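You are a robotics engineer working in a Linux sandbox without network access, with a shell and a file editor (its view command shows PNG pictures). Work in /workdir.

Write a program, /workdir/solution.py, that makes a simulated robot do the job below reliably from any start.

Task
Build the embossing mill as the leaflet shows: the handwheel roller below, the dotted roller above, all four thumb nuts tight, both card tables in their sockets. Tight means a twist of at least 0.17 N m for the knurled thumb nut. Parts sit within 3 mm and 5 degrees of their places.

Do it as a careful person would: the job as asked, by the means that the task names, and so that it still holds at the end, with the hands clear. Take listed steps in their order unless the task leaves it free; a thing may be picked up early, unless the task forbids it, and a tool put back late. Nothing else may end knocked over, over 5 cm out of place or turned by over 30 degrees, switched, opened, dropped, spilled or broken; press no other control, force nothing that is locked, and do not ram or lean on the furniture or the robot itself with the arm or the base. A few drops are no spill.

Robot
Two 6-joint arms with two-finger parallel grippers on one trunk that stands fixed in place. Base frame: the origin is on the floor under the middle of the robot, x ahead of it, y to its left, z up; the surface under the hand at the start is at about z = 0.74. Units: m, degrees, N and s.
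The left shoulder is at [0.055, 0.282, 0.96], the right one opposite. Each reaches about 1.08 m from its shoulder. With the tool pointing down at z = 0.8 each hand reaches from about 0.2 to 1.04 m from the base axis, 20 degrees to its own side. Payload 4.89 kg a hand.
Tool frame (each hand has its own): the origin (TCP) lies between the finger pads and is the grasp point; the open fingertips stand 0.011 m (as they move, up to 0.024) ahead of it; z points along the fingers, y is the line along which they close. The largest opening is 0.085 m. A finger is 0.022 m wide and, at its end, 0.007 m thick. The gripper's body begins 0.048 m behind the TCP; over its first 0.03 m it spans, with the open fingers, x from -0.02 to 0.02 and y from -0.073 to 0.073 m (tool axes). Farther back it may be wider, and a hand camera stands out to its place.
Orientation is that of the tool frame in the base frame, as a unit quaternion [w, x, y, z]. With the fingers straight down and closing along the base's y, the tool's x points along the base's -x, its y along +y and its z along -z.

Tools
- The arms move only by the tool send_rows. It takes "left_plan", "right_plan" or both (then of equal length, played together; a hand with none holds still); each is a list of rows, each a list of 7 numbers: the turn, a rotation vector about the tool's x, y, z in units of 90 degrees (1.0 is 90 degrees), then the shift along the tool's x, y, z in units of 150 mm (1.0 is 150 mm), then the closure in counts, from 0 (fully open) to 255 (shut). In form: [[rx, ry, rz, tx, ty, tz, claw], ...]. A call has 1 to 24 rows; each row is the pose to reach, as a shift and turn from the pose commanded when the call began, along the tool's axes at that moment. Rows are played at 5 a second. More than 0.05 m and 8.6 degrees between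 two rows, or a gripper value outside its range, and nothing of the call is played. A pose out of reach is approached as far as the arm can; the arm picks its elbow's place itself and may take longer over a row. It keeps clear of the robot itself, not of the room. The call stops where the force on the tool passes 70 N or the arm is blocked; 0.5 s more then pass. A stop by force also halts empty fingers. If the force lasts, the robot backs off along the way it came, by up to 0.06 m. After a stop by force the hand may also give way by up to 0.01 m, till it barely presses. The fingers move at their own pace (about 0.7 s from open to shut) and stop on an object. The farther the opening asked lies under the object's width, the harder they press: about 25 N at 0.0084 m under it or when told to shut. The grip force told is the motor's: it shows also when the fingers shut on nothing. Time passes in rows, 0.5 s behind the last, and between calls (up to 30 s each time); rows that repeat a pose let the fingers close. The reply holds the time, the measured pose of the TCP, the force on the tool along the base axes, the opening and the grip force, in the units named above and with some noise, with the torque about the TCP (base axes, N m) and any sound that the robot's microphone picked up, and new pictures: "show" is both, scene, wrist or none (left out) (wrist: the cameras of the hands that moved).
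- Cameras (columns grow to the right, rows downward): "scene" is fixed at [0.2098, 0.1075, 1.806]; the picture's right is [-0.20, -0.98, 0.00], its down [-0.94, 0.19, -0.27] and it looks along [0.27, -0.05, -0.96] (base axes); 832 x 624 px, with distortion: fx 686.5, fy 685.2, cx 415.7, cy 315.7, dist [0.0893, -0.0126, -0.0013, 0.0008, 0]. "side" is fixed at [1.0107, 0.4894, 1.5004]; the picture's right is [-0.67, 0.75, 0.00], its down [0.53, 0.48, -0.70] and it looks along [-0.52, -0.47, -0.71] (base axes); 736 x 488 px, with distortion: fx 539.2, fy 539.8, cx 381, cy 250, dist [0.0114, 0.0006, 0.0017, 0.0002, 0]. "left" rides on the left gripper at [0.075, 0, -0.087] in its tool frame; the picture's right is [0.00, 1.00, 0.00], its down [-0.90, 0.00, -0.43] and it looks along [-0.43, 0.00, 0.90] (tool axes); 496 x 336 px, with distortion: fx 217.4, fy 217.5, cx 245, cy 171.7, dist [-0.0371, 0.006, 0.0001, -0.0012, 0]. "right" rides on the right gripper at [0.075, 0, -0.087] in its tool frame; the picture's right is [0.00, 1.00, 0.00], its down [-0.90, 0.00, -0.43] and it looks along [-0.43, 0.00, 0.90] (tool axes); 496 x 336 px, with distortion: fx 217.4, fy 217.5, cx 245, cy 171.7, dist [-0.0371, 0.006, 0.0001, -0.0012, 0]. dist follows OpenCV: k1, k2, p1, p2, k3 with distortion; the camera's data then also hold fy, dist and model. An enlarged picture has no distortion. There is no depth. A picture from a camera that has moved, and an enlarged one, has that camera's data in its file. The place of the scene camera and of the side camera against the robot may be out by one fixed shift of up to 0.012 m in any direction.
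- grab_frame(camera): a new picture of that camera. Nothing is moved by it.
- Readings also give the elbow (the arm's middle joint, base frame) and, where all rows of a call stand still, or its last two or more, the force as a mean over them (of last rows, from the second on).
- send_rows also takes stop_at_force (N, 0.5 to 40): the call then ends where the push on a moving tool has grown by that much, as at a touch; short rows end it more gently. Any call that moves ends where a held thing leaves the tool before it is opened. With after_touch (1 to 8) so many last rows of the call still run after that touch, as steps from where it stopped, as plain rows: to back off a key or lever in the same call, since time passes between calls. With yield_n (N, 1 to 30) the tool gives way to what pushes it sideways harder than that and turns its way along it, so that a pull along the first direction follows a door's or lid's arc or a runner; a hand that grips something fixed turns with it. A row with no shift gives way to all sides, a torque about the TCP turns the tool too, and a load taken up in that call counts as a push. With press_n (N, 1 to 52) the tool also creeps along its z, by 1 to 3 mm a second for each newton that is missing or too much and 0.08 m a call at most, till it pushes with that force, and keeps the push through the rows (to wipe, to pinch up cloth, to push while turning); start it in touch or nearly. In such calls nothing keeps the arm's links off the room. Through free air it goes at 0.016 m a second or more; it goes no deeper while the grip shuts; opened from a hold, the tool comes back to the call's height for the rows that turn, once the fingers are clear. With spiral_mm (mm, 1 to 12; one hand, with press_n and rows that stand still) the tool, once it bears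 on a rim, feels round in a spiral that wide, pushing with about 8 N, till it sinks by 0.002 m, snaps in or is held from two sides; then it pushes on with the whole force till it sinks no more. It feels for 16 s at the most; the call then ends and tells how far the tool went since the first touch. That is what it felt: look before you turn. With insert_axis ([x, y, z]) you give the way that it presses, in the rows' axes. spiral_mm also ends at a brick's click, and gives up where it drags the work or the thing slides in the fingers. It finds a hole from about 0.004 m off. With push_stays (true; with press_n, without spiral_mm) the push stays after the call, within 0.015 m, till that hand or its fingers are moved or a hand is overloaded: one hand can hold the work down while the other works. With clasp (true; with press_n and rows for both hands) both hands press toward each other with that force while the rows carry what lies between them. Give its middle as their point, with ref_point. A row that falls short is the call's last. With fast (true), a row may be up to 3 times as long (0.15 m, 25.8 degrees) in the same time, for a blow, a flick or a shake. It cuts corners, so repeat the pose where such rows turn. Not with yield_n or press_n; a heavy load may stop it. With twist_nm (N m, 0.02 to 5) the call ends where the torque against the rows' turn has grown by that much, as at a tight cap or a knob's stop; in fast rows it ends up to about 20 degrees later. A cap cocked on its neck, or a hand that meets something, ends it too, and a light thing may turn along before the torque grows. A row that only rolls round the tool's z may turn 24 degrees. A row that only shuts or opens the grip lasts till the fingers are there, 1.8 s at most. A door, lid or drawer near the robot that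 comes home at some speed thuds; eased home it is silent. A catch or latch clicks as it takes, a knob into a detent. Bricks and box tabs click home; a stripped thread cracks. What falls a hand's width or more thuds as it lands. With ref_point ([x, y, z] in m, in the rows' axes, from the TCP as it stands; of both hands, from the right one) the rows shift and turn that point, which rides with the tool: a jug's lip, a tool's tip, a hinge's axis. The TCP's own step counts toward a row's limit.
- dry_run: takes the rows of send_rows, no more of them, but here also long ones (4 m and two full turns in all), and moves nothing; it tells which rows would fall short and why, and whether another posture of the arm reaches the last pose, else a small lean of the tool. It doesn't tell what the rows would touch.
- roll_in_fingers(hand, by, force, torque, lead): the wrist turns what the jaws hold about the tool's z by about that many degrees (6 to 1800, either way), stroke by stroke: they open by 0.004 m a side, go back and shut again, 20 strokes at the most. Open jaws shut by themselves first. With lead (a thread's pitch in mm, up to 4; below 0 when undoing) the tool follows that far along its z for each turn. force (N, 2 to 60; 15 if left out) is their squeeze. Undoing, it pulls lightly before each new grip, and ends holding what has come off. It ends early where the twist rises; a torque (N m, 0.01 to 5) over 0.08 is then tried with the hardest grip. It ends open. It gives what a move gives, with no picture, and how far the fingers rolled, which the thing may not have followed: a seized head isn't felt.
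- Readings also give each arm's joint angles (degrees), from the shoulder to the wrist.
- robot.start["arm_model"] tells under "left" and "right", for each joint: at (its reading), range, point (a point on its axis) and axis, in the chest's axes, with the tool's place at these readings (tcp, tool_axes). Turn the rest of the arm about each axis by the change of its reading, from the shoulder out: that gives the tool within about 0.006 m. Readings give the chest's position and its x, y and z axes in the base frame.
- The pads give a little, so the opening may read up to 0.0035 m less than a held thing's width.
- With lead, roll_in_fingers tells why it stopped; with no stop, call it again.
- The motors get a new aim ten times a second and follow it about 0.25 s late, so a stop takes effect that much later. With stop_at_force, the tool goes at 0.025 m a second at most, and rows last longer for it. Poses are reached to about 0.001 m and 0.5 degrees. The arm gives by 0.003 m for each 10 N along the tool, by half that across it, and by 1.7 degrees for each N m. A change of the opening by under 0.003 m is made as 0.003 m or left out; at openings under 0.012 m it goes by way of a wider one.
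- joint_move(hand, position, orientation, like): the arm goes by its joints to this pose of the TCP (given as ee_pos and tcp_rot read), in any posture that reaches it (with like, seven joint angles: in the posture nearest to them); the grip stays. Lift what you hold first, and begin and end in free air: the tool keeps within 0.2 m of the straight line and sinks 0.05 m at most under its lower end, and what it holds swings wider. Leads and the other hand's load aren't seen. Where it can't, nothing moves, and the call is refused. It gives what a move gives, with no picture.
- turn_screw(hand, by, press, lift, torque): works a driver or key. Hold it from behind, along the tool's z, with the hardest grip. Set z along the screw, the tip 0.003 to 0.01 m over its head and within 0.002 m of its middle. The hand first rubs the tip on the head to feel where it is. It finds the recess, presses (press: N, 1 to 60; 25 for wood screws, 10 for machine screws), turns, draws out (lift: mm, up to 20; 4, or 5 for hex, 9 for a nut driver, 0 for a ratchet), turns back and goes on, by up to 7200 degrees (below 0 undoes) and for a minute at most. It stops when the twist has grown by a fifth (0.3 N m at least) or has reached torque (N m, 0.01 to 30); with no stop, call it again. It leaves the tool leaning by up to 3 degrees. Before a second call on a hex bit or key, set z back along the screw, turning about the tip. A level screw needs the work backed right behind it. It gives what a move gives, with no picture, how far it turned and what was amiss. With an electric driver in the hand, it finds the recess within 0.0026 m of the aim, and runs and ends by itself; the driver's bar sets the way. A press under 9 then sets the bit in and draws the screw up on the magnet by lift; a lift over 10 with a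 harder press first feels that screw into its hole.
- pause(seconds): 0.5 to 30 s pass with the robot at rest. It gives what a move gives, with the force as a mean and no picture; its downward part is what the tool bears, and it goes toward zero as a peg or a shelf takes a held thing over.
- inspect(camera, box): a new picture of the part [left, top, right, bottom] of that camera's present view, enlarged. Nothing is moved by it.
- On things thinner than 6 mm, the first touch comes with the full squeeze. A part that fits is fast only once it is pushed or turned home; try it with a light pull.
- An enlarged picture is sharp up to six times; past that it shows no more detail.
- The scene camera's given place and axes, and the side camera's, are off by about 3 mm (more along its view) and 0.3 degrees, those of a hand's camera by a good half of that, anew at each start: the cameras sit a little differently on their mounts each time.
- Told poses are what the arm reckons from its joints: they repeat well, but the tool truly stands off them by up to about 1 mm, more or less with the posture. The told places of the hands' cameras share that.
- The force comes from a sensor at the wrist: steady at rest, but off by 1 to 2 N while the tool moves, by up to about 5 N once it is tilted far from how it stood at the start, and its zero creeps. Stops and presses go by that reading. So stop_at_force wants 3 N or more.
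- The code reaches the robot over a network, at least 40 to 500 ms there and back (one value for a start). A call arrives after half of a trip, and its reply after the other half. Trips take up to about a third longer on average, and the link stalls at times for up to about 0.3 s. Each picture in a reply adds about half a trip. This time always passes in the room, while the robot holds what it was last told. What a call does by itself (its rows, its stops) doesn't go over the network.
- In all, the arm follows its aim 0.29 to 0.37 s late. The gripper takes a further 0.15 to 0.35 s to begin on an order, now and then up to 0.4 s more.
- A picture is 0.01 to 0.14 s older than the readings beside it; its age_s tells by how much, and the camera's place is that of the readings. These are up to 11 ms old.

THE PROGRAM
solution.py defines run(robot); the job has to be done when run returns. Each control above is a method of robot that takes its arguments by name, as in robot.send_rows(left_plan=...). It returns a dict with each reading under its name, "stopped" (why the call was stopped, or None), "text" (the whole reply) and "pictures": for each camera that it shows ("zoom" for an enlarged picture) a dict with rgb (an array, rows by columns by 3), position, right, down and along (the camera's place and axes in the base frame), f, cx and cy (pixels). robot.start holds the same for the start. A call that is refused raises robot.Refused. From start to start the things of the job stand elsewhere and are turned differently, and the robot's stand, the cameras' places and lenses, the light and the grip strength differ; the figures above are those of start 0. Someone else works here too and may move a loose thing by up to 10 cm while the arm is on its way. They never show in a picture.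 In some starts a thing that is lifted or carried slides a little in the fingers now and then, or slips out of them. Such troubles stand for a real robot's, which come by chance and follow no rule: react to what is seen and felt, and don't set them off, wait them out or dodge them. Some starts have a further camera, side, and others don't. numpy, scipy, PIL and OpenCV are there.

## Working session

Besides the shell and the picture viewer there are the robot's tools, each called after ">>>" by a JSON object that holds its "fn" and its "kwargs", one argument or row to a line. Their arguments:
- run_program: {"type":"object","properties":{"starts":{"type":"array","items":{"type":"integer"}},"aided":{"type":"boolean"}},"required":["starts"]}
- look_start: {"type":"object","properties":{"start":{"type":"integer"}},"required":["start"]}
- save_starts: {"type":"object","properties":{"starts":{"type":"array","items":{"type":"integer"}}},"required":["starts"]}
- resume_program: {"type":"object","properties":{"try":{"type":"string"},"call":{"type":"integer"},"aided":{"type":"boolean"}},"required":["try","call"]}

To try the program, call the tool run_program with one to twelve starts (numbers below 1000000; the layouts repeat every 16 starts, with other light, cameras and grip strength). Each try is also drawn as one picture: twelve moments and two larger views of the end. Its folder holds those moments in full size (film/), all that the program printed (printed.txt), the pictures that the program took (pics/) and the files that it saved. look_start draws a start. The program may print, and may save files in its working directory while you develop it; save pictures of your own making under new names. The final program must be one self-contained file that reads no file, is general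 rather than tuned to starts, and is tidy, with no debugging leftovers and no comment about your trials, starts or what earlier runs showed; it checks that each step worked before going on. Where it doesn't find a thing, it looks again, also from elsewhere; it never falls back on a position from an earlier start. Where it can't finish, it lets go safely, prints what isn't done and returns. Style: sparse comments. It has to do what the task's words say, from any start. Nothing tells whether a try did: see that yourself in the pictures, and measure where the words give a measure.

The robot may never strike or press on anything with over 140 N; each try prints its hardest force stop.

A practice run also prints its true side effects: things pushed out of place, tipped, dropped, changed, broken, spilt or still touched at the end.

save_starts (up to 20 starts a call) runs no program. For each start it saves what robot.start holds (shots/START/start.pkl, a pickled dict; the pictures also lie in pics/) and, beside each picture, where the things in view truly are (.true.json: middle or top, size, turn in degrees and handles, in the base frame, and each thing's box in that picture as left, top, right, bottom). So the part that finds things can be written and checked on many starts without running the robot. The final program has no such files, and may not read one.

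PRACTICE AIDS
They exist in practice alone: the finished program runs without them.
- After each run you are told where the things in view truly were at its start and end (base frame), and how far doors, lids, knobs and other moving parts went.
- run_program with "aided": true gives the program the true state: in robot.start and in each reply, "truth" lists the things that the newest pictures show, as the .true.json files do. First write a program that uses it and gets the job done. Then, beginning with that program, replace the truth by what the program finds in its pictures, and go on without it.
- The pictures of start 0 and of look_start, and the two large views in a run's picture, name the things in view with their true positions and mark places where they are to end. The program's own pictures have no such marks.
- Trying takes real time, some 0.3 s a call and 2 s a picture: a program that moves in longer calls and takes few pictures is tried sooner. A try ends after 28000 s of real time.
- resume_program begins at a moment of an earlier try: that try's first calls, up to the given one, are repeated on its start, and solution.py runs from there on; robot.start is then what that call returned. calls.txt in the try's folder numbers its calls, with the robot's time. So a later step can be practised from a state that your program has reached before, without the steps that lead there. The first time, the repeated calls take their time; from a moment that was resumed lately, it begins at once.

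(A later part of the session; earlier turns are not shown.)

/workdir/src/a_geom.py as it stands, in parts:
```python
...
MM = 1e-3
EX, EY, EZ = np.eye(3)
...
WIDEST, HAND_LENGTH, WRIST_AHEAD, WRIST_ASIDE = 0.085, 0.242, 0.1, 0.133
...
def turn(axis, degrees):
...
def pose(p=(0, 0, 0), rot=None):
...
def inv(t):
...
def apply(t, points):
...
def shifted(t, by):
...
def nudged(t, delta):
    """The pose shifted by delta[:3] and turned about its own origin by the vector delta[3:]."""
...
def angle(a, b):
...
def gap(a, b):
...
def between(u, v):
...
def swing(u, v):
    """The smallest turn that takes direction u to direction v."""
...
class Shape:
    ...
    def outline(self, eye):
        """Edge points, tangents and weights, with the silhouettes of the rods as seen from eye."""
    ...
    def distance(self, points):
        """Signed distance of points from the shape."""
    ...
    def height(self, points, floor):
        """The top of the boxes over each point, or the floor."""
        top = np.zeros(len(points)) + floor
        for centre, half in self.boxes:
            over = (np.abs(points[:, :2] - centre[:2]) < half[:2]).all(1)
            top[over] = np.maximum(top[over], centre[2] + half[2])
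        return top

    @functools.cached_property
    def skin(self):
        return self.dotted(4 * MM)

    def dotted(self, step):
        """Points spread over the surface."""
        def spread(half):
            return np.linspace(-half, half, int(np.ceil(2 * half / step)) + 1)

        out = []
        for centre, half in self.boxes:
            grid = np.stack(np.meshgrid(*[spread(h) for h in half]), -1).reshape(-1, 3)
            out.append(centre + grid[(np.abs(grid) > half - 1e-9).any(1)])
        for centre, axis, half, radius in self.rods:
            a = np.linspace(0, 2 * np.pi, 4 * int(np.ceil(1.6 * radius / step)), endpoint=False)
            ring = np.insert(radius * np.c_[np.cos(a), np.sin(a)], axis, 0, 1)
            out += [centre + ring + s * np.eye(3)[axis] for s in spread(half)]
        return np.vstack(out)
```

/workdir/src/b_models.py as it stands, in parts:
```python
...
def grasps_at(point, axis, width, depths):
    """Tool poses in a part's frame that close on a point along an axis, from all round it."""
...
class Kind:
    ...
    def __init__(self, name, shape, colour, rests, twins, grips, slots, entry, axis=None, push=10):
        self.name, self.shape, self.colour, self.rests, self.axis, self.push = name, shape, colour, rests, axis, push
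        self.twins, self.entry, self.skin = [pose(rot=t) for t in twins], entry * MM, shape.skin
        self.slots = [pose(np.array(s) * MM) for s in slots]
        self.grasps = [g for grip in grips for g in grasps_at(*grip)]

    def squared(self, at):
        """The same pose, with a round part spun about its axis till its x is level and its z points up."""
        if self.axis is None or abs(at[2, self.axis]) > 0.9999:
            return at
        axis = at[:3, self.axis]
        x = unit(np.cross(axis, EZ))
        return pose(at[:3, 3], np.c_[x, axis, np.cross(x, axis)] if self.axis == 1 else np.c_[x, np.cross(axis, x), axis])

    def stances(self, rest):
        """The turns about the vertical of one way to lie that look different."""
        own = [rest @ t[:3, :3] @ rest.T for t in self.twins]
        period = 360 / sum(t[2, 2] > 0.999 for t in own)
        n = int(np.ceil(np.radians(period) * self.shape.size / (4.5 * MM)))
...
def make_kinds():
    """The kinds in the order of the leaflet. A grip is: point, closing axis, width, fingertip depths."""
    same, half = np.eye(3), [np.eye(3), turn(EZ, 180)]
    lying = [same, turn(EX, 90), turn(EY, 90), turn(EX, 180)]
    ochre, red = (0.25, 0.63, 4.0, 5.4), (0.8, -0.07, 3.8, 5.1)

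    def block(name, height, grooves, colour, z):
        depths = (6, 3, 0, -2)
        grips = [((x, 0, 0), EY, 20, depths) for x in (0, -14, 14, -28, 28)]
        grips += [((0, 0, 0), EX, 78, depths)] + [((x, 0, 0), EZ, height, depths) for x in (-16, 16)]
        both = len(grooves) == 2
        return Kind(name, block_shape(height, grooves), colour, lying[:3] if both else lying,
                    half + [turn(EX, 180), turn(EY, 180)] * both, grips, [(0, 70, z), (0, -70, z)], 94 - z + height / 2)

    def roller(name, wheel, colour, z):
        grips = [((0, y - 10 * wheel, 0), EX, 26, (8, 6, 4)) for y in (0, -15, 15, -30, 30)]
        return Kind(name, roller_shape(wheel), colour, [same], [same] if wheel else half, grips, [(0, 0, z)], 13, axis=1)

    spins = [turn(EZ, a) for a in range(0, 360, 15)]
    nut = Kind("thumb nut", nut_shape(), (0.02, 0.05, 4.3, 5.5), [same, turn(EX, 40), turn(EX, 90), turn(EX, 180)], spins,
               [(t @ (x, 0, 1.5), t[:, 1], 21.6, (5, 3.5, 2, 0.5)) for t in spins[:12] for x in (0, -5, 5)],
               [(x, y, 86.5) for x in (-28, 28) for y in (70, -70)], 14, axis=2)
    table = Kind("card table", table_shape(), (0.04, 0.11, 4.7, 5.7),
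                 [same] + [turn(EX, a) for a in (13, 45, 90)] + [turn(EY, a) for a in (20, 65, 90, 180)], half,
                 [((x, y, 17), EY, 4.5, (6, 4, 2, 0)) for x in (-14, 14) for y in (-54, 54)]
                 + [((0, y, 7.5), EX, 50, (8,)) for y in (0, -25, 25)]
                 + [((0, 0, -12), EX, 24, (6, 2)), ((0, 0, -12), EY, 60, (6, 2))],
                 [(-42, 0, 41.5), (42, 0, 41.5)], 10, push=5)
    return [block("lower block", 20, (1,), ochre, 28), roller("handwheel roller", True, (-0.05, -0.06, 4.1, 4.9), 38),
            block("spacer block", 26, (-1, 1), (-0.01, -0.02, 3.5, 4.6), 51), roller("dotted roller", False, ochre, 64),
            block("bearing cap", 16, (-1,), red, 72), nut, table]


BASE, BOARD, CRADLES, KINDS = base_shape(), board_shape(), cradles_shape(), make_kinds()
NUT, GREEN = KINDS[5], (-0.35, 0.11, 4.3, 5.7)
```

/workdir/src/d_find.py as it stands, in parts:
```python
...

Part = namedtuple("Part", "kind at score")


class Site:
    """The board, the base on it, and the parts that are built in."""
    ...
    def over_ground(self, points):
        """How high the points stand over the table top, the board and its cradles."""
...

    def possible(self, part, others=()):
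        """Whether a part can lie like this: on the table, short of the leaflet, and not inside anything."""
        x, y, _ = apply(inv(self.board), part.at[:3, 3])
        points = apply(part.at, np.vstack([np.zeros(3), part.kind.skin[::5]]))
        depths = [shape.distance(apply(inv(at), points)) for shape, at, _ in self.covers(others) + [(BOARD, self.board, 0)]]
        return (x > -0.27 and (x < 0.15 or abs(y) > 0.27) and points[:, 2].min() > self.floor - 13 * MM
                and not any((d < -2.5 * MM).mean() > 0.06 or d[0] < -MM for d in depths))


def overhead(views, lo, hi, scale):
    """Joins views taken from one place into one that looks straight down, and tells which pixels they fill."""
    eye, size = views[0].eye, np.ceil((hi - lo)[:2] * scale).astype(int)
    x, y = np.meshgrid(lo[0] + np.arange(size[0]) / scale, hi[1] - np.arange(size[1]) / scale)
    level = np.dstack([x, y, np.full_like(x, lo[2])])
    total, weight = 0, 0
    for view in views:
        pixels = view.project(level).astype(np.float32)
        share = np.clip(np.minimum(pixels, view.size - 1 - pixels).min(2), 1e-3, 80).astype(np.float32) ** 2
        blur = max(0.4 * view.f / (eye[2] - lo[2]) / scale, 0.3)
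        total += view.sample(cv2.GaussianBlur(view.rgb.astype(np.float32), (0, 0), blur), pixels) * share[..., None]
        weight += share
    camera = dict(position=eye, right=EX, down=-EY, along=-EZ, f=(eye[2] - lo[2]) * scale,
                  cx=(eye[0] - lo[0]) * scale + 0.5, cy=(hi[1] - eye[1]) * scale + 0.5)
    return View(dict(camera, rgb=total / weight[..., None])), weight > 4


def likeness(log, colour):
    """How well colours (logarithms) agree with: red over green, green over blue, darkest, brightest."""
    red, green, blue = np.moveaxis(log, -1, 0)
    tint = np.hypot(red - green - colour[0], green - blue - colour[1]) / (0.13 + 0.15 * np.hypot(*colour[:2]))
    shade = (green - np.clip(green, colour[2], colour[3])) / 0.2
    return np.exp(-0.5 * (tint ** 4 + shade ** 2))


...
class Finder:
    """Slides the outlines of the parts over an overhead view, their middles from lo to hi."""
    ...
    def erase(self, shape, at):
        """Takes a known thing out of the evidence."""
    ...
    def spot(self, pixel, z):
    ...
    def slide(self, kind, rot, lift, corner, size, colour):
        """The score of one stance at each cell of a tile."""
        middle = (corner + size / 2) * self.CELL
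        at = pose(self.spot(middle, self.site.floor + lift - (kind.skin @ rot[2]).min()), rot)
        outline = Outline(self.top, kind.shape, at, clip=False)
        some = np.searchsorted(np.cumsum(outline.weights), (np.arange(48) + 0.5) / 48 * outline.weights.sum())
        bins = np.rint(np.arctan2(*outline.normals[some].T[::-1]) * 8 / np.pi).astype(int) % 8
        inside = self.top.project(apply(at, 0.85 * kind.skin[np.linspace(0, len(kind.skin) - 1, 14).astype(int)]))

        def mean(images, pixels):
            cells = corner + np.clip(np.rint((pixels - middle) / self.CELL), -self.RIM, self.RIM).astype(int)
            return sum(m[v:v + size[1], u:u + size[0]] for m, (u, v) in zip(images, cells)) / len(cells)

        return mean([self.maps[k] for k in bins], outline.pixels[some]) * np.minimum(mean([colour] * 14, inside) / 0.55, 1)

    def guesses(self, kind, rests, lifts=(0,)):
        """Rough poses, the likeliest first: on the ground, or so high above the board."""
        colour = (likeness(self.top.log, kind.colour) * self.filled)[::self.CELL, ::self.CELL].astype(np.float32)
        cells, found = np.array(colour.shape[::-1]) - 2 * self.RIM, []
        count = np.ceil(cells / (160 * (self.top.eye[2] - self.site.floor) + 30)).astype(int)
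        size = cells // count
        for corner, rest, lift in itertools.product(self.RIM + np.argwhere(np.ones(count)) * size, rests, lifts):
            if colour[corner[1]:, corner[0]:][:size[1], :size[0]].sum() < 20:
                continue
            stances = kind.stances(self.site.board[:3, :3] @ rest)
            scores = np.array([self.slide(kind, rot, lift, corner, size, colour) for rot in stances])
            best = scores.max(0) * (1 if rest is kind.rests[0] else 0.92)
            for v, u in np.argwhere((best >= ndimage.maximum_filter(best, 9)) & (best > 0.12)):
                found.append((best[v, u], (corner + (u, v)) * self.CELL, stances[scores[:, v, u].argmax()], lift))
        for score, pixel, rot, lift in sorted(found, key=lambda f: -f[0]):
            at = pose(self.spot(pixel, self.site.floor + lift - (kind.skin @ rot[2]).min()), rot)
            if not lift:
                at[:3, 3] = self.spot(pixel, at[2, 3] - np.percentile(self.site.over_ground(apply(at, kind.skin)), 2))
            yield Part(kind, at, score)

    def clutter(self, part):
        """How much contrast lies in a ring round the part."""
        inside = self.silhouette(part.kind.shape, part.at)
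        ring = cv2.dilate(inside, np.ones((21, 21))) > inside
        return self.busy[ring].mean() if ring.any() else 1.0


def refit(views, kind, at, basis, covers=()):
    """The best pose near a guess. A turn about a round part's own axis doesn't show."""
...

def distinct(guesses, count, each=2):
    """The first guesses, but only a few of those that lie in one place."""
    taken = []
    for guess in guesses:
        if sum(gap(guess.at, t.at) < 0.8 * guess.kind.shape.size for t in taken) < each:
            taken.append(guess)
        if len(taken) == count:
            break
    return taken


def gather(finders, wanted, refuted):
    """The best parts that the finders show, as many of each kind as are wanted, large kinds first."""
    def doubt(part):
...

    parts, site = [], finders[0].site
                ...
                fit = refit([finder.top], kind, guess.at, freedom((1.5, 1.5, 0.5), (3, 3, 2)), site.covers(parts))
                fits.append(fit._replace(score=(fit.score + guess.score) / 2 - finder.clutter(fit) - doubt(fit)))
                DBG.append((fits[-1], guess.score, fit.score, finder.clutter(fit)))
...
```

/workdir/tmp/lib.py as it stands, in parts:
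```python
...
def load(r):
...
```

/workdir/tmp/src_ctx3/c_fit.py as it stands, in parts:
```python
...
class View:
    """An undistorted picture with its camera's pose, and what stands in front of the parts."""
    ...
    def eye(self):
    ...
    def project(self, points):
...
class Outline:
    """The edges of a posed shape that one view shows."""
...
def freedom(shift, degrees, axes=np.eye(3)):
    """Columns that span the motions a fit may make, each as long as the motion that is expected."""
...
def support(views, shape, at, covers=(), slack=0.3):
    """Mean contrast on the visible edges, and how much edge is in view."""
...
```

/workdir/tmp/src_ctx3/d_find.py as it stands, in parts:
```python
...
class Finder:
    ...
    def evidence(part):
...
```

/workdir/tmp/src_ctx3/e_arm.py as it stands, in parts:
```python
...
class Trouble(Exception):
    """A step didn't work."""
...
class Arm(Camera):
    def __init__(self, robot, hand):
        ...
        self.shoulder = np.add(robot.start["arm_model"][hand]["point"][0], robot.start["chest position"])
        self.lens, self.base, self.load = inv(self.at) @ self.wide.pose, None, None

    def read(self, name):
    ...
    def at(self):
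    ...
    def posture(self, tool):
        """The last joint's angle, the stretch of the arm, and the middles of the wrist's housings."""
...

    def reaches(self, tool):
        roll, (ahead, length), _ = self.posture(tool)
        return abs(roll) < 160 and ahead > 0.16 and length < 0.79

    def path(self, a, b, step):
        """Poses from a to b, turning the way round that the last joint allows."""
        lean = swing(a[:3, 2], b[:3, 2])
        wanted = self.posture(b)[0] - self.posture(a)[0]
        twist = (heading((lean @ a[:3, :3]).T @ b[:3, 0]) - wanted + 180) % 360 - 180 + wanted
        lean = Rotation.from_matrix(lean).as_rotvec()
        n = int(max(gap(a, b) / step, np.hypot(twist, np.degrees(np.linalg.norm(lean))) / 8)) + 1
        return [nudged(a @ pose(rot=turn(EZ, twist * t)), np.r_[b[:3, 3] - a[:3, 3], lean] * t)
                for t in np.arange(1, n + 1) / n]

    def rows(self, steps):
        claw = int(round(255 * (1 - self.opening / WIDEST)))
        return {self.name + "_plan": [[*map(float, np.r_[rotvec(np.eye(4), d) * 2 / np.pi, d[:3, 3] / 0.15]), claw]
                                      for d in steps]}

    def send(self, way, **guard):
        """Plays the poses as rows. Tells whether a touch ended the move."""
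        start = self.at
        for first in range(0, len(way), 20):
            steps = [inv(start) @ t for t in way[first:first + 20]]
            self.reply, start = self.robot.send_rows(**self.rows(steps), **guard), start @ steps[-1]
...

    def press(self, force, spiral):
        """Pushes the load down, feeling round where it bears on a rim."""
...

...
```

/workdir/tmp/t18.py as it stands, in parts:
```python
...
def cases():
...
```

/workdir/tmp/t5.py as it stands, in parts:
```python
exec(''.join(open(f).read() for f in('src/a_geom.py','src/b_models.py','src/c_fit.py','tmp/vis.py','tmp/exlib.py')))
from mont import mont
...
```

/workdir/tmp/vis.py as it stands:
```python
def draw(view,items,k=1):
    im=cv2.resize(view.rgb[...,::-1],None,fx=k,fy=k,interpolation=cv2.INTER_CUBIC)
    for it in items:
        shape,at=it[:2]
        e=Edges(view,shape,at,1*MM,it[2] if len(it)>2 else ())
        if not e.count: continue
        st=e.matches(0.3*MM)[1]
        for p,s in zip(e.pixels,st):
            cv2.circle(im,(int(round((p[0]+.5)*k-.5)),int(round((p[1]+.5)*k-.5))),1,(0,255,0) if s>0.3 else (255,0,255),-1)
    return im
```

View /workdir/tmp/a.jpg

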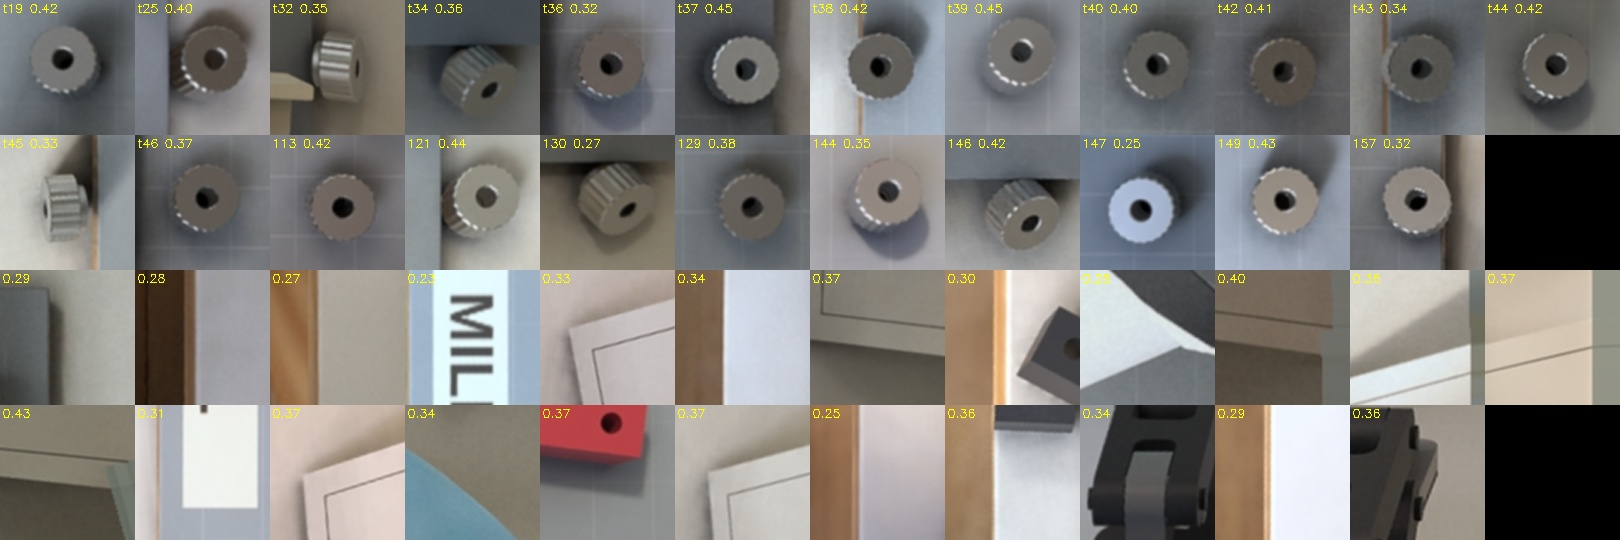

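```bash
cd /workdir && python3 - <<'EOF'
s=open('src/d_find.py').read()
old=s[s.index("        bins = np.rint(np.arctan2"):s.index("    def guesses(")]
new='''        normals = outline.normals[some] @ (1, 1j)
        order = np.argsort((normals ** 2 / np.sum(normals ** 2 + 1e-6)).real)
        maps = [self.maps[k] for k in np.rint(np.angle(normals[order]) * 8 / np.pi).astype(int) % 8]
        edges = outline.pixels[some[order]]
        inside = self.top.project(apply(at, 0.85 * kind.skin[np.linspace(0, len(kind.skin) - 1, 14).astype(int)]))

        def mean(images, pixels):
            cells = corner + np.clip(np.rint((pixels - middle) / self.CELL), -self.RIM, self.RIM).astype(int)
            return np.maximum(sum(m[v:v + size[1], u:u + size[0]] for m, (u, v) in zip(images, cells)), 0) / len(cells)

        crosswise, lengthwise = mean(maps[:16], edges[:16]), mean(maps[16:], edges[16:])
        return np.sqrt(crosswise * lengthwise) * np.minimum(mean([colour] * 14, inside) / 0.55, 1)

'''
s=s.replace(old,new)
s=s.replace('''        ring = cv2.dilate(inside, np.ones((21, 21))) > inside
''','''        ring = cv2.dilate(inside, np.ones((25, 25))) > cv2.dilate(inside, np.ones((5, 5)))
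''')
s=s.replace("score=(fit.score + guess.score) / 2 - finder.clutter(fit) - doubt(fit)","score=0.4 * fit.score + 0.6 * guess.score - 0.6 * finder.clutter(fit) - doubt(fit)")
open('src/d_find.py','w').write(s)
EOF
python3 tmp/t18.py 0 2 > tmp/o1 2>&1 & python3 tmp/t18.py 1 2 > tmp/o2 2>&1; wait; cat tmp/o1 tmp/o2 | cut -c1-220 | head -40
```

```text
art32 29 lo 72 60 /21  ha 46 /22  sp 69 70 /30  do 45 /31  be 66 64 /23  th 50 54 49 38 /38  ( [0.39 0.44 0.06] [0.51 0.5  0.21] [-206  317] ) ca 60 58 /30  
art19 29 lo 63 70 /15  ha 49 /19  sp 64 58 /37  do 43 /20  be 66 62 /9  th 50 54 57 56 /31  ( [0.59 0.5  0.09] [0.45 0.35 0.17] [  74 -486] ) ca 65 59 /42  
art37 27 lo 66 64 /12  ha 44 /26  sp 69 40 /39  do 38 /22  be 68 59 /9  th 53 53 57 55 /34  ( [0.56 0.53 0.04] [0.35 0.47 0.09] [  38 -386] ) ca 56 62 /33  
art39 27 lo 65 57 /26  ha 46 /24  sp 64 58 /31  do 43 /20  be 59 69 /--  th 49 50 55 51 /36  ( [0.51 0.51 0.03] [0.48 0.44 0.17] [-204  315] ) ca 62 63 /30  
art25 27 lo 65 64 /21  ha 45 /23  sp 47 62 /20  do 45 /21  be 63 68 /14  th 51 54 51 48 /36  ( [0.54 0.56 0.11] [0.48 0.44 0.17] [-205  313] ) ca 56 58 /25  
art43 26 lo 68 64 /15  ha 52 /24  sp 67 64 /28  do 43 /25  be 63 63 /15  th 50 49 47 46 /38  ( [0.57 0.54 0.16] [0.42 0.51 0.13] [-261 -468] ) ca 55 47 /25  
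art45 29 lo 63 65 /19  ha 50 /23  sp 60 52 /26  do 45 /24  be 58 67 /24  th 47 51 48 43 /41  ( [0.47 0.67 0.2 ] [0.38 0.54 0.06] [ 184 -292] ) ca 54 57 /38  
rt113 27 lo 56 62 /--  ha 47 /24  sp 61 57 /28  do 41 /23  be 72 67 /30  th 48 52 51 50 /38  ( [0.53 0.52 0.06] [0.48 0.49 0.17] [-205  312] ) ca 53 63 /31  
rt130 27 lo 69 67 /26  ha 53 /21  sp 39 66 /37  do 45 /30  be 65 64 /--  th 47 46 39 52 /38  ( [0.46 0.51 0.15] [0.36 0.51 0.07] [10 99] ) ca 60 52 /36  
rt144 27 lo 69 55 /20  ha 48 /21  sp 67 68 /25  do 43 /29  be 65 58 /22  th 43 49 46 43 /33  ( [0.52 0.43 0.09] [0.49 0.51 0.28] [-207  319] ) ca 59 57 /30  
rt147 24 lo -- 70 /13  ha 44 /25  sp 65 60 /31  do -- /20  be 65 61 /--  th 55 54 -- 58 /38  (  [0.46 0.49 0.14] [  10 -460] ) ca 63 63 /32  
rt157 19 lo 60 68 /7  ha 52 /24  sp 64 53 /40  do 47 /25  be 64 69 /1  th 48 55 54 38 /41  ( [0.46 0.49 0.15] [0.5  0.49 0.15] [  30 -464] ) ca 48 56 /32  
art34 29 lo 66 66 /--  ha 54 /25  sp 41 63 /28  do 41 /24  be 65 69 /15  th 54 50 42 52 /36  ( [0.45 0.49 0.08] [0.48 0.41 0.16] [-207  314] ) ca 56 57 /25  
art36 28 lo 70 62 /19  ha 53 /25  sp 62 66 /26  do 41 /18  be 60 61 /11  th 41 46 61 56 /36  ( [0.54 0.49 0.18] [0.39 0.5  0.12] [142 151] ) ca 68 62 /34  
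art38 28 lo 56 67 /12  ha 49 /20  sp 40 59 /23  do 47 /20  be 59 65 /--  th 53 54 54 55 /39  ( [0.57 0.58 0.06] [0.42 0.51 0.11] [ 133 -219] ) ca 55 69 /34  
art40 26 lo 69 57 /29  ha 46 /26  sp -- 60 /38  do 43 /24  be 53 65 /22  th 47 50 50 51 /43  ( [0.52 0.5  0.06] [0.54 0.55 0.19] [-203  308] ) ca 65 57 /32  
art42 27 lo 60 61 /--  ha 45 /24  sp 63 59 /19  do 40 /24  be 66 67 /19  th 54 49 47 51 /34  ( [0.54 0.45 0.06] [0.35 0.5  0.1 ] [145 149] ) ca 57 -- /34  
art44 27 lo 69 72 /--  ha 49 /18  sp 46 58 /26  do 46 /31  be 70 65 /14  th 49 54 59 60 /39  ( [0.57 0.5  0.09] [0.53 0.5  0.21] [-206  314] ) ca 58 67 /34  
art46 27 lo 69 71 /20  ha 44 /24  sp 65 67 /29  do 40 /21  be 61 61 /13  th 54 50 46 51 /35  ( [0.53 0.5  0.1 ] [0.48 0.5  0.22] [-204  318] ) ca 58 67 /28  
rt121 27 lo 69 64 /19  ha 49 /26  sp 52 60 /26  do 49 /26  be 66 66 /--  th 52 52 52 52 /34  ( [0.57 0.61 0.12] [0.46 0.5  0.22] [-204  314] ) ca 54 58 /29  
rt129 26 lo 63 60 /14  ha 45 /25  sp 66 55 /33  do 40 /19  be 70 59 /18  th 48 46 45 47 /36  ( [0.55 0.44 0.1 ] [0.37 0.5  0.1 ] [142 174] ) ca 57 63 /28  
rt146 26 lo 67 67 /--  ha 49 /25  sp 58 61 /27  do 47 /25  be 66 69 /29  th 51 57 48 54 /34  ( [0.51 0.61 0.11] [0.35 0.42 0.05] [-259 -162] ) ca 60 59 /30  
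rt149 27 lo 68 68 /19  ha 50 /23  sp 65 53 /28  do 41 /24  be 74 65 /--  th 53 52 56 51 /36  ( [0.57 0.57 0.1 ] [0.47 0.51 0.21] [-204  312] ) ca 58 56 /29  
```

```bash
cd /workdir && cat > tmp/t21.py <<'EOF'
__name__='x'
exec(open('tmp/t18.py').read())
ims=[]
for name,f in cases():
  if any(name.endswith('start'+a) for a in sys.argv[1:]):
    vs,B,T=f(); b=B[:3,3]
    F=Finder(vs,Site(B),b+[-.275,-.49,0],b+[.18,.49,0]); P=gather([F],{k:len(k.slots) for k in KINDS},[])
    v=View(dict(position=F.top.eye,right=EX,down=-EY,along=-EZ,f=F.top.f,cx=F.top.centre[0]+.5,cy=F.top.centre[1]+.5,rgb=F.top.rgb.astype('uint8')))
    im=draw(v,[(p.kind.shape,p.at) for p in P])
    for t in T: cv2.circle(im,tuple(map(int,v.project(np.array(t['centre'])))),5,(0,0,255),-1)
    ims.append(cv2.resize(np.rot90(im[200:-200,220:-220]),None,fx=.6,fy=.6,interpolation=cv2.INTER_AREA))
cv2.imwrite('tmp/a.jpg',np.vstack(ims))
EOF
python3 tmp/t21.py 147 40 42
```

```text
(no output)
```

View /workdir/tmp/a.jpg

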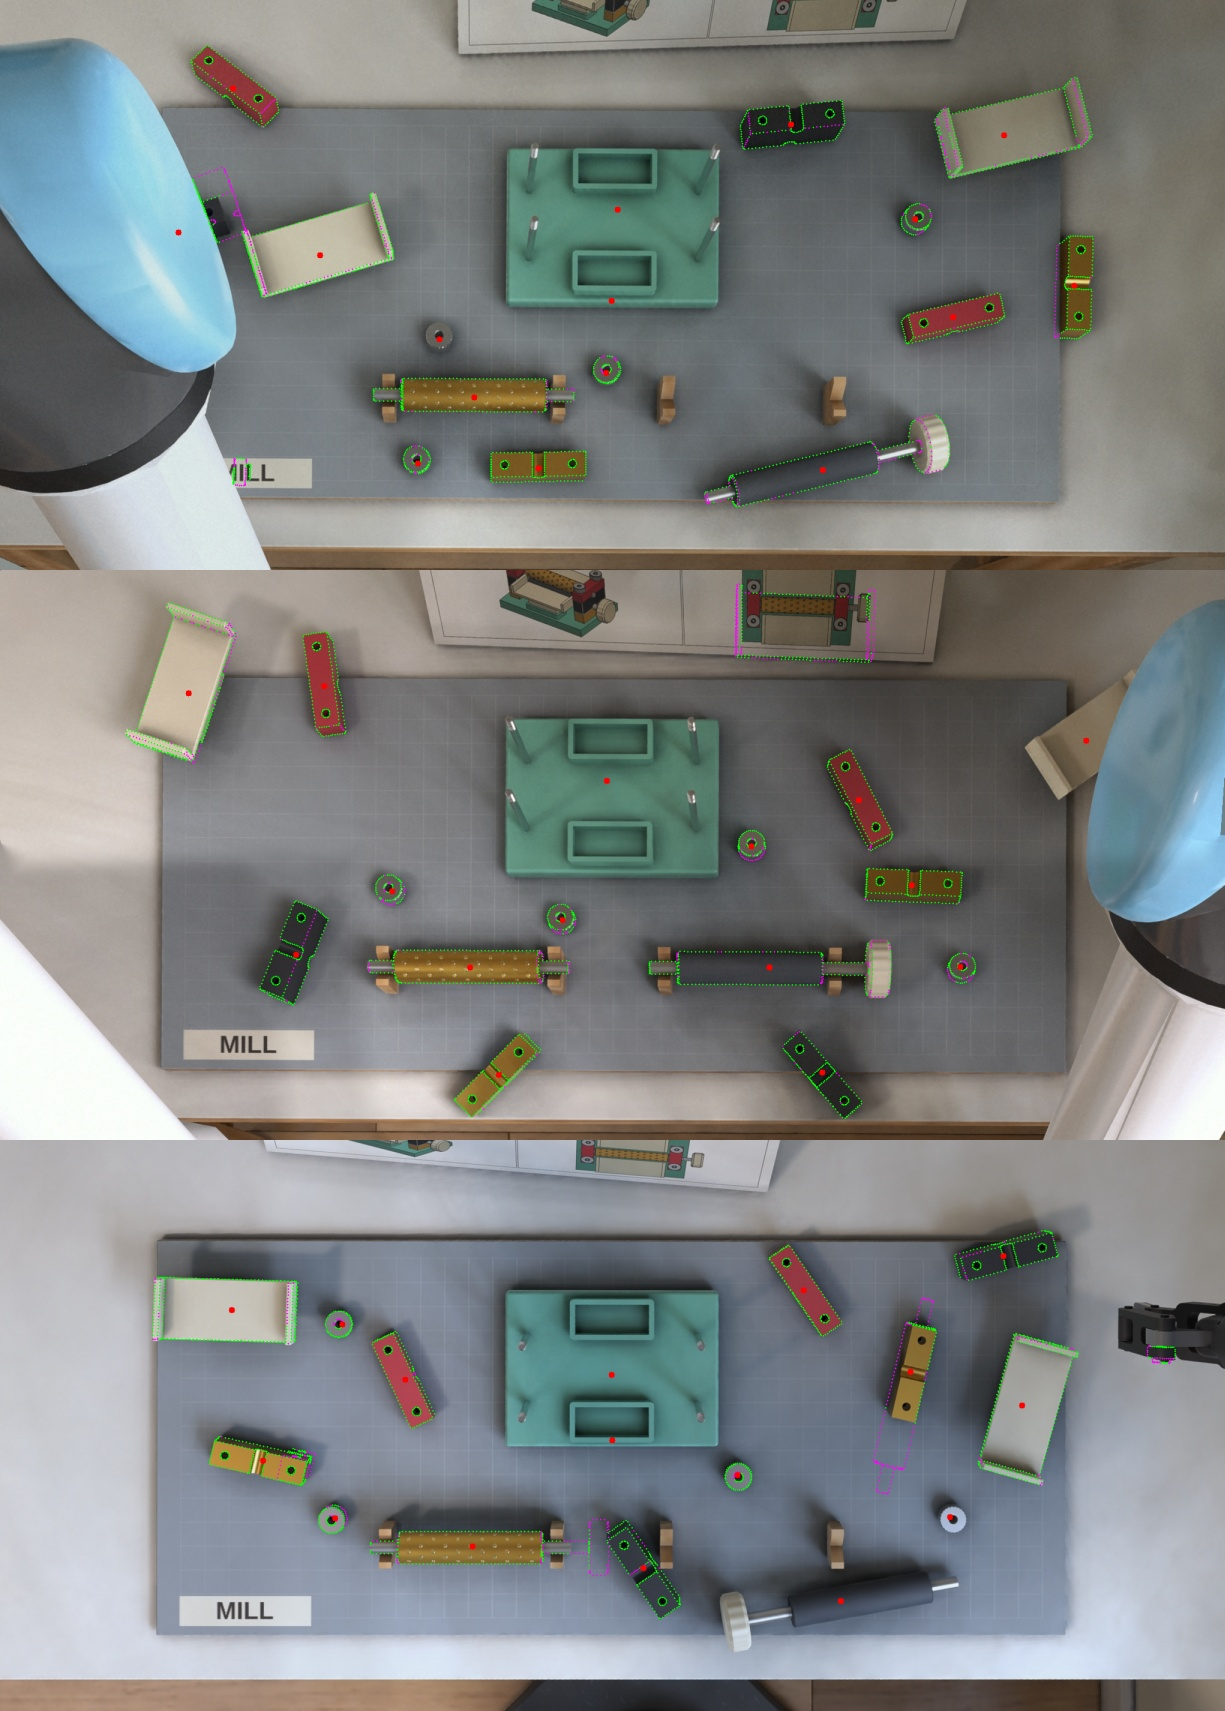

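```bash
cd /workdir && python3 - <<'EOF'
s=open('src/d_find.py').read()
old=s[s.index("    def possible("):s.index("def overhead(")]
s=s.replace(old,'''    def possible(self, part, others=()):
        """Whether a part can lie like this: on the table, short of the leaflet, and not inside anything."""
        x, y, _ = apply(inv(self.board), part.at[:3, 3])
        core = apply(part.at, 0.75 * part.kind.skin[::5])
        depths = [shape.distance(apply(inv(at), core)) for shape, at, _ in self.covers(others)] + [self.over_ground(core)]
        return x > -0.27 and (x < 0.15 or abs(y) > 0.27) and all((d < -1.5 * MM).mean() < 0.1 for d in depths)


''')
s=s.replace('''    """How well colours (logarithms) agree with: red over green, green over blue, darkest, brightest."""''','''    """How well colours (logarithms) agree with: red over green, green over blue, darkest, brightest, tolerance."""''')
s=s.replace("/ (0.13 + 0.15 * np.hypot(*colour[:2]))","/ colour[4]")
s=s.replace('''            if not lift:
                at[:3, 3] = self.spot(pixel, at[2, 3] - np.percentile(self.site.over_ground(apply(at, kind.skin)), 2))
            yield Part(kind, at, score)
''','''            yield Part(kind, at if lift else self.grounded(kind, at), score)

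    def grounded(self, kind, at):
        """The pose, moved along the line of sight till the part rests on the ground."""
        z = at[2, 3] - np.percentile(self.site.over_ground(apply(at, kind.skin)), 2)
        return pose(self.spot(self.top.project(at[:3, 3]), z), at[:3, :3])
''')
old=s[s.index("def gather("):]
s=s.replace(old,'''def gather(finders, wanted, doubts):
    """The best parts that the finders show, as many of each kind as are wanted, large kinds first."""
    def doubt(part):
        aside = BOARD.distance(apply(inv(site.board), part.at[None, :3, 3]) * (1, 1, 0))[0]
        return min(aside, 0.05) + sum(p.score for p in doubts if p.kind is part.kind and gap(p.at, part.at) < 0.03)

    sure, unsure, site = [], [], finders[0].site
    for finder, solid in itertools.product(finders, site.solids):
        finder.erase(*solid)
    for kind in sorted(wanted, key=lambda k: -k.shape.size):
        fits, taken = [], []
        for finder in finders:
            guesses = (g for g in finder.guesses(kind, kind.rests) if site.possible(g, sure))
            for guess in distinct(guesses, 3 * wanted[kind] + 6 + 3 * sum(p.kind is kind for p in doubts), 2):
                fit = refit([finder.top], kind, guess.at, freedom((1.5, 1.5, 0.5), (3, 3, 2)), site.covers(sure))
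                score = 0.4 * fit.score + 0.6 * guess.score - 0.6 * finder.clutter(fit) - doubt(fit)
                fits.append(Part(kind, finder.grounded(kind, fit.at), score))
                DBG.append((fits[-1], guess.score, fit.score, finder.clutter(fit)))
        for fit in sorted(fits, key=lambda f: -f.score):
            if len(taken) < wanted[kind] and site.possible(fit, sure + taken):
                taken.append(fit)
        for part in taken:
            (sure if part.score > SURE else unsure).append(part)
            for finder in finders if part.score > SURE else ():
                finder.erase(kind.shape, part.at)
    return sure + [p for p in unsure if site.possible(p, sure)]


def agreed(views, part, covers):
    """The part with a score that the view which fits it worst has a say in, and the weight of all evidence."""
    each = [support([v], part.kind.shape, part.at, covers) for v in views]
    seen = sum(amount for _, amount in each)
    worst = min(share for share, amount in each if amount >= 0.2 * seen)
    whole = sum(Outline(v, part.kind.shape, part.at).weights.sum() for v in views)
    score = (part.score + min(worst, part.score)) / 2 * min(seen / (0.5 * whole + 1), 1)
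    return part._replace(score=score), (score - 0.38 + 0.02 * part.at[2, 2]) * seen if score > 0.4 else score - 1


def identify(views, site, kind, near, span, others, hints=()):
    """The exact pose of a part whose middle lies within span of a point, from close views."""
    def fitted(at, *spread):
        return refit(views, kind, at, freedom(*spread), covers)

    def ranked(fits):
        weighed = [agreed(views, f, covers) for f in fits if site.possible(f)]
        return [part for part, _ in sorted(weighed, key=lambda w: -w[1])]

    covers, finder = site.covers(others), Finder(views[:1], site, near - span, near + span)
    best = ranked([fitted(at, (1, 1, 2), 1) for at in hints])
    for rests, lifts, enough in ((kind.rests, [0], 0.52), (kind.leans, [0], 0.48), (kind.leans, [0.018, 0.038, 0.058, 0.08], 0)):
        guesses = distinct((g for g in finder.guesses(kind, rests, lifts) if site.possible(g)), 8 + 4 * len(lifts), 6)
        fits = ranked(fitted(g.at, (2, 2, 5), (6, 6, 3)) for g in guesses)[:4]
        fits = ranked(fits + [fitted(f.at, (1.5, 1.5, 3), (7, 7, 2)) for f in fits])
        best = ranked(best[:1] + fits[:1] + [fitted(f.at @ pose(rot=turn(EX, 180)), 1, 2) for f in fits[:1]])
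        if best and best[0].score > enough:
            break
    if not best:
        return Part(kind, pose(near), 0.0)
    best, face = best[0], np.round(best[0].at[2, :3])
    if kind.axis != 1 and between(best.at[2, :3], face) < 6:
        level = fitted(pose(best.at[:3, 3], swing(best.at[:3, :3] @ face, EZ) @ best.at[:3, :3]), 0.5, (0, 0, 0.4))
        best = best._replace(at=level.at) if level.score > 0.9 * best.score else best
    return best._replace(at=kind.squared(best.at))
DBG=[]
''')
s=s.replace('''Part = namedtuple("Part", "kind at score")
''','''Part = namedtuple("Part", "kind at score")
SURE = 0.37
''')
s=s.replace("def distinct(guesses, count, each=2):","def distinct(guesses, count, each):")
open('src/d_find.py','w').write(s)

s=open('src/b_models.py').read()
s=s.replace("ochre, red = (0.25, 0.63, 4.0, 5.4), (0.8, -0.07, 3.8, 5.1)","ochre, red = (0.25, 0.63, 4.0, 5.4, 0.23), (0.8, -0.07, 3.8, 5.1, 0.25)")
s=s.replace("(0.02, 0.05, 4.3, 5.5)","(0.02, 0.0, 4.3, 5.5, 0.19)").replace("(0.04, 0.11, 4.7, 5.7)","(0.04, 0.11, 4.7, 5.7, 0.15)")
s=s.replace("(-0.05, -0.06, 4.1, 4.9)","(-0.05, -0.06, 4.1, 4.9, 0.145)").replace("(-0.01, -0.02, 3.5, 4.6)","(-0.01, -0.02, 3.5, 4.6, 0.14)").replace("(-0.35, 0.11, 4.3, 5.7)","(-0.35, 0.11, 4.3, 5.7, 0.185)")
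s=s.replace('''        self.grasps = [g for grip in grips for g in grasps_at(*grip)]
''','''        self.grasps = [g for grip in grips for g in grasps_at(*grip)]
        self.leans = self.all_leans()

    def all_leans(self):
        """Ways to lean on something that look different, some 20 degrees apart."""
        if self.axis == 1:
            return [turn(EX, a) for a in range(-30, 31, 10)]
        ups = []
        for lean, bearing in itertools.product(np.arange(0, 181, 22.5), range(0, 360, 5)):
            up = turn(EZ, bearing) @ turn(EX, lean) @ EZ
            if all(between(t[:3, :3] @ up, u) > 21 for t in self.twins for u in ups[-12:]):
                ups.append(up)
        return [swing(up, EZ) for up in ups]
''')
open('src/b_models.py','w').write(s)
EOF
python3 - <<'EOF'
import glob,time
t=time.time()
exec(''.join(open(f).read() for f in sorted(glob.glob('/workdir/src/[a-d]_*.py'))))
print(time.time()-t,[(len(k.leans),sum(len(k.stances(r)) for r in k.leans)) for k in KINDS])
EOF
```

```text
3.2878363132476807 [(41, 2240), (7, 882), (31, 1652), (7, 819), (41, 2240), (9, 114), (41, 3161)]
```

```bash
cd /workdir && python3 - <<'EOF'
s=open('src/b_models.py').read()
a=s.index("        self.leans = self.all_leans()"); b=s.index("    def squared(")
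s=s[:a]+'''
    @functools.cached_property
    def leans(self):
        """Ways to lean on something that look different, some 20 degrees apart."""
        if self.axis is not None:
            return [turn(EX, a) for a in (range(-30, 31, 10) if self.axis == 1 else range(0, 181, 20))]
        ups = [turn(EZ, 137.5 * i) @ (np.sqrt(1 - z * z), 0, z) for i, z in enumerate(np.linspace(-0.99, 0.99, 80))]
        return [swing(up, EZ) for up in ups if np.argmax([apply(t, up) @ (1, 0, 1) for t in self.twins]) == 0]

'''+s[b:]
s=s.replace("21.6, (5, 3.5, 2, 0.5)","21.8, (5, 3.5, 2, 0.5)")
open('src/b_models.py','w').write(s)

s=open('src/e_arm.py').read()
s=s.replace("self.lens, self.base, self.load = inv(self.at) @ self.wide.pose, None, None","self.lens, self.board, self.load = inv(self.at) @ self.wide.pose, None, None")
a=s.index("    def reaches("); b=s.index("    def rows(")
s=s[:a]+'''    def reaches(self, tool):
        roll, (ahead, length), wrist = self.posture(tool)
        return abs(roll) < 160 and ahead > 0.16 and length < 0.79 and wrist[:, 0].min() > 0.14

    def outward(self, tool):
        """The pose, moved ahead till the wrist is well clear of the trunk."""
        return shifted(tool, EX * max(0.22 - self.posture(tool)[2][:, 0].min(), 0))

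    def path(self, a, b, step):
        """Poses from a to b along which the last joint turns evenly."""
        change = np.r_[b[:3, 3] - a[:3, 3], Rotation.from_matrix(swing(a[:3, 2], b[:3, 2])).as_rotvec()]
        rolls, n = (self.posture(a)[0], self.posture(b)[0]), int(max(gap(a, b) / step, angle(a, b) / 8)) + 1
        while True:
            shares = np.arange(1, n + 1) / n
            way = [nudged(a, change * t) for t in shares]
            way = [p @ pose(rot=turn(EZ, roll - self.posture(p)[0])) for p, roll in zip(way, np.interp(shares, (0, 1), rolls))]
            sharpest = max(map(angle, [a] + way, way))
            if sharpest < 8.3:
                return way
            if n > 200:
                raise Trouble(f"the {self.name} wrist can't turn that way")
            n = int(n * sharpest / 8) + 1

'''+s[b:]
a=s.index("    def press(")
s=s[:a]+'''    def could(self, *ways):
        """Asks the robot whether it could follow these lists of poses."""
        some = [way[i] for way in ways for i in np.unique(np.linspace(len(way) - 1, 0, 24 // len(ways)).astype(int))]
        try:
            return "fall short" not in self.robot.dry_run(**self.rows([inv(self.at) @ t for t in some]))["text"]
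        except self.robot.Refused:
            return True

    def press(self, force, spiral):
        """Pushes the load down, feeling round where it bears on a rim."""
        self.reply = self.robot.send_rows(**self.rows([np.eye(4)] * 2), press_n=force, spiral_mm=spiral,
                                          insert_axis=[float(v) for v in -self.at[2, :3]])

    def move(self, *stops, step=0.04, **guard):
        way = [self.at]
        for stop in stops:
            way += self.path(way[-1], stop, step)
        touched = self.send(way[1:] + way[-1:], **guard)
        if not guard and (gap(self.at, way[-1]) > 8 * MM or angle(self.at, way[-1]) > 4):
            raise Trouble(f"the {self.name} arm fell short")
        return touched

    def jaws(self, opening):
        self.opening = float(np.clip(opening, 0, WIDEST))
        self.send([self.at])

    def holds(self, width):
        return abs(self.read("width") - width) < 3.5 * MM and self.read("finger_force") > 5
'''
open('src/e_arm.py','w').write(s)
EOF
python3 - <<'EOF'
import pickle,glob,collections
c=collections.Counter()
for r in glob.glob('/workdir/runs/013_*'):
    for x in pickle.load(open(r+'/dry.pkl','rb')):
        k=x[3][:40]
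        if c[k]==0: print(repr(x[3][:700]))
        c[k]+=1
EOF
sed -n '/TROUBLE fit_one the fingers missed/,+12p' runs/012_start146/log.txt | cut -c1-260; grep -B14 'TROUBLE fit_one the fingers missed' runs/012_start146/log.txt | cut -c1-260
```

```text
'every row is in reach'
'left hand would fall short: row 6, 7, 8 (row 6: joint 6 at its end (1 is at the shoulder); short by 0.006 m and 38.0 degrees; another posture of the arm reaches the last pose)'
"left hand would fall short: row 4 (row 4: the arm would meet the robot's body; short by 0.043 m and 0.0 degrees; no clear posture reaches the last pose from here; it does with the tool turned by [7.0, 16.0, -24.0] degrees about the base axes)"
"right hand would fall short: row 6 (row 6: the arm would meet the robot's body; short by 0.017 m and 0.0 degrees; no clear posture reaches the last pose from here; it does with the tool turned by [3.0, 14.0, -3.0] degrees about the base axes)"
'right hand would fall short: row 7, 8 (row 7: joint 6 at its end (1 is at the shoulder); short by 0.002 m and 24.0 degrees; another posture of the arm reaches the last pose)'
"right hand would fall short: row 5 (row 5: the arm would meet the robot's body; short by 0.015 m and 0.0 degrees; no clear posture reaches the last pose from here; it does with the tool turned by [5.0, 30.0, -2.0] degrees about the base axes)"
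'right hand would fall short: row 6, 7, 8 (row 6: joint 6 at its end (1 is at the shoulder); short by 0.004 m and 30.0 degrees; another posture of the arm reaches the last pose)'
"left hand would fall short: row 6, 7 (row 6: the arm would meet the robot's body; short by 0.003 m and 7.0 degrees; another posture of the arm reaches the last pose)"
"left hand would fall short: row 6 (row 6: the arm would meet the robot's body; short by 0.011 m and 0.0 degrees; no clear posture reaches the last pose from here; it does with the tool turned by [-4.0, 8.0, -12.0] degrees about the base axes)"
"left hand would fall short: row 5 (row 5: the arm would meet the robot's body; short by 0.006 m and 0.0 degrees; no clear posture reaches the last pose from here; it does with the tool turned by [-1.0, 13.0, -8.0] degrees about the base axes)"
"right hand would fall short: row 4 (row 4: the arm would meet the robot's body; short by 0.033 m and 0.0 degrees; no clear posture reaches the last pose from here; it does with the tool turned by [-11.0, 9.0, -4.0] degrees about the base axes)"
'right hand would fall short: row 7 (row 7: the arm would meet the other arm; short by 0.175 m and 0.0 degrees; no clear posture reaches the last pose from here; it does with the tool turned by [8.0, -4.0, 12.0] degrees about the base axes)'
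"right hand would fall short: row 3 (row 3: the arm would meet the robot's body; short by 0.006 m and 0.0 degrees; no clear posture reaches the last pose from here; it does with the tool turned by [-4.0, 30.0, 0.0] degrees about the base axes)"
 139    241   TROUBLE fit_one the fingers missed the spacer block
 139    241  clear_hand
 139    241  survey
 140    242   - send l 4  [-293.3  109.5  128.8] z[ 40.6  -1.9 -40.4] h87.5 w68.0 g0 [-0.7 -0.5  1.9] 
 141    243   - send l 18  [-283.4  117.4  133. ] z[ 39.8  -1.7 -41.2] h87.5 w68.0 g0 [ 0.1 -0.7  2.4]  left hand out of reach, approached as far as the arm can: row 1 (row 1: the arm would meet the robot's body; short by 0.026 m and 2.0 degrees)
 141    243   TROUBLE survey the left arm fell short
 141    243  clear_hand
 142    244  - send l 18  [-283.4  117.2  133. ] z[ 39.8  -1.7 -41.2] h87.5 w68.0 g0 [-0.1 -0.8  2.2]  left hand out of reach, approached as far as the arm can: row 1 (row 1: the arm would meet the robot's body; short by 0.038 m and 3.0 degrees)
Traceback (most recent call last):
  File "solution.py", line 1442, in run
    _run(DEV['rec'])
    ~~~~^^^^^^^^^^^^
  File "solution.py", line 1328, in run
 130    228    - send r 13  [ 177.1 -379.5  351.6] z[  0.    0.2 -57.3] h89.9 w35.3 g0 [-0.5 -0.6 -0.3] 
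```

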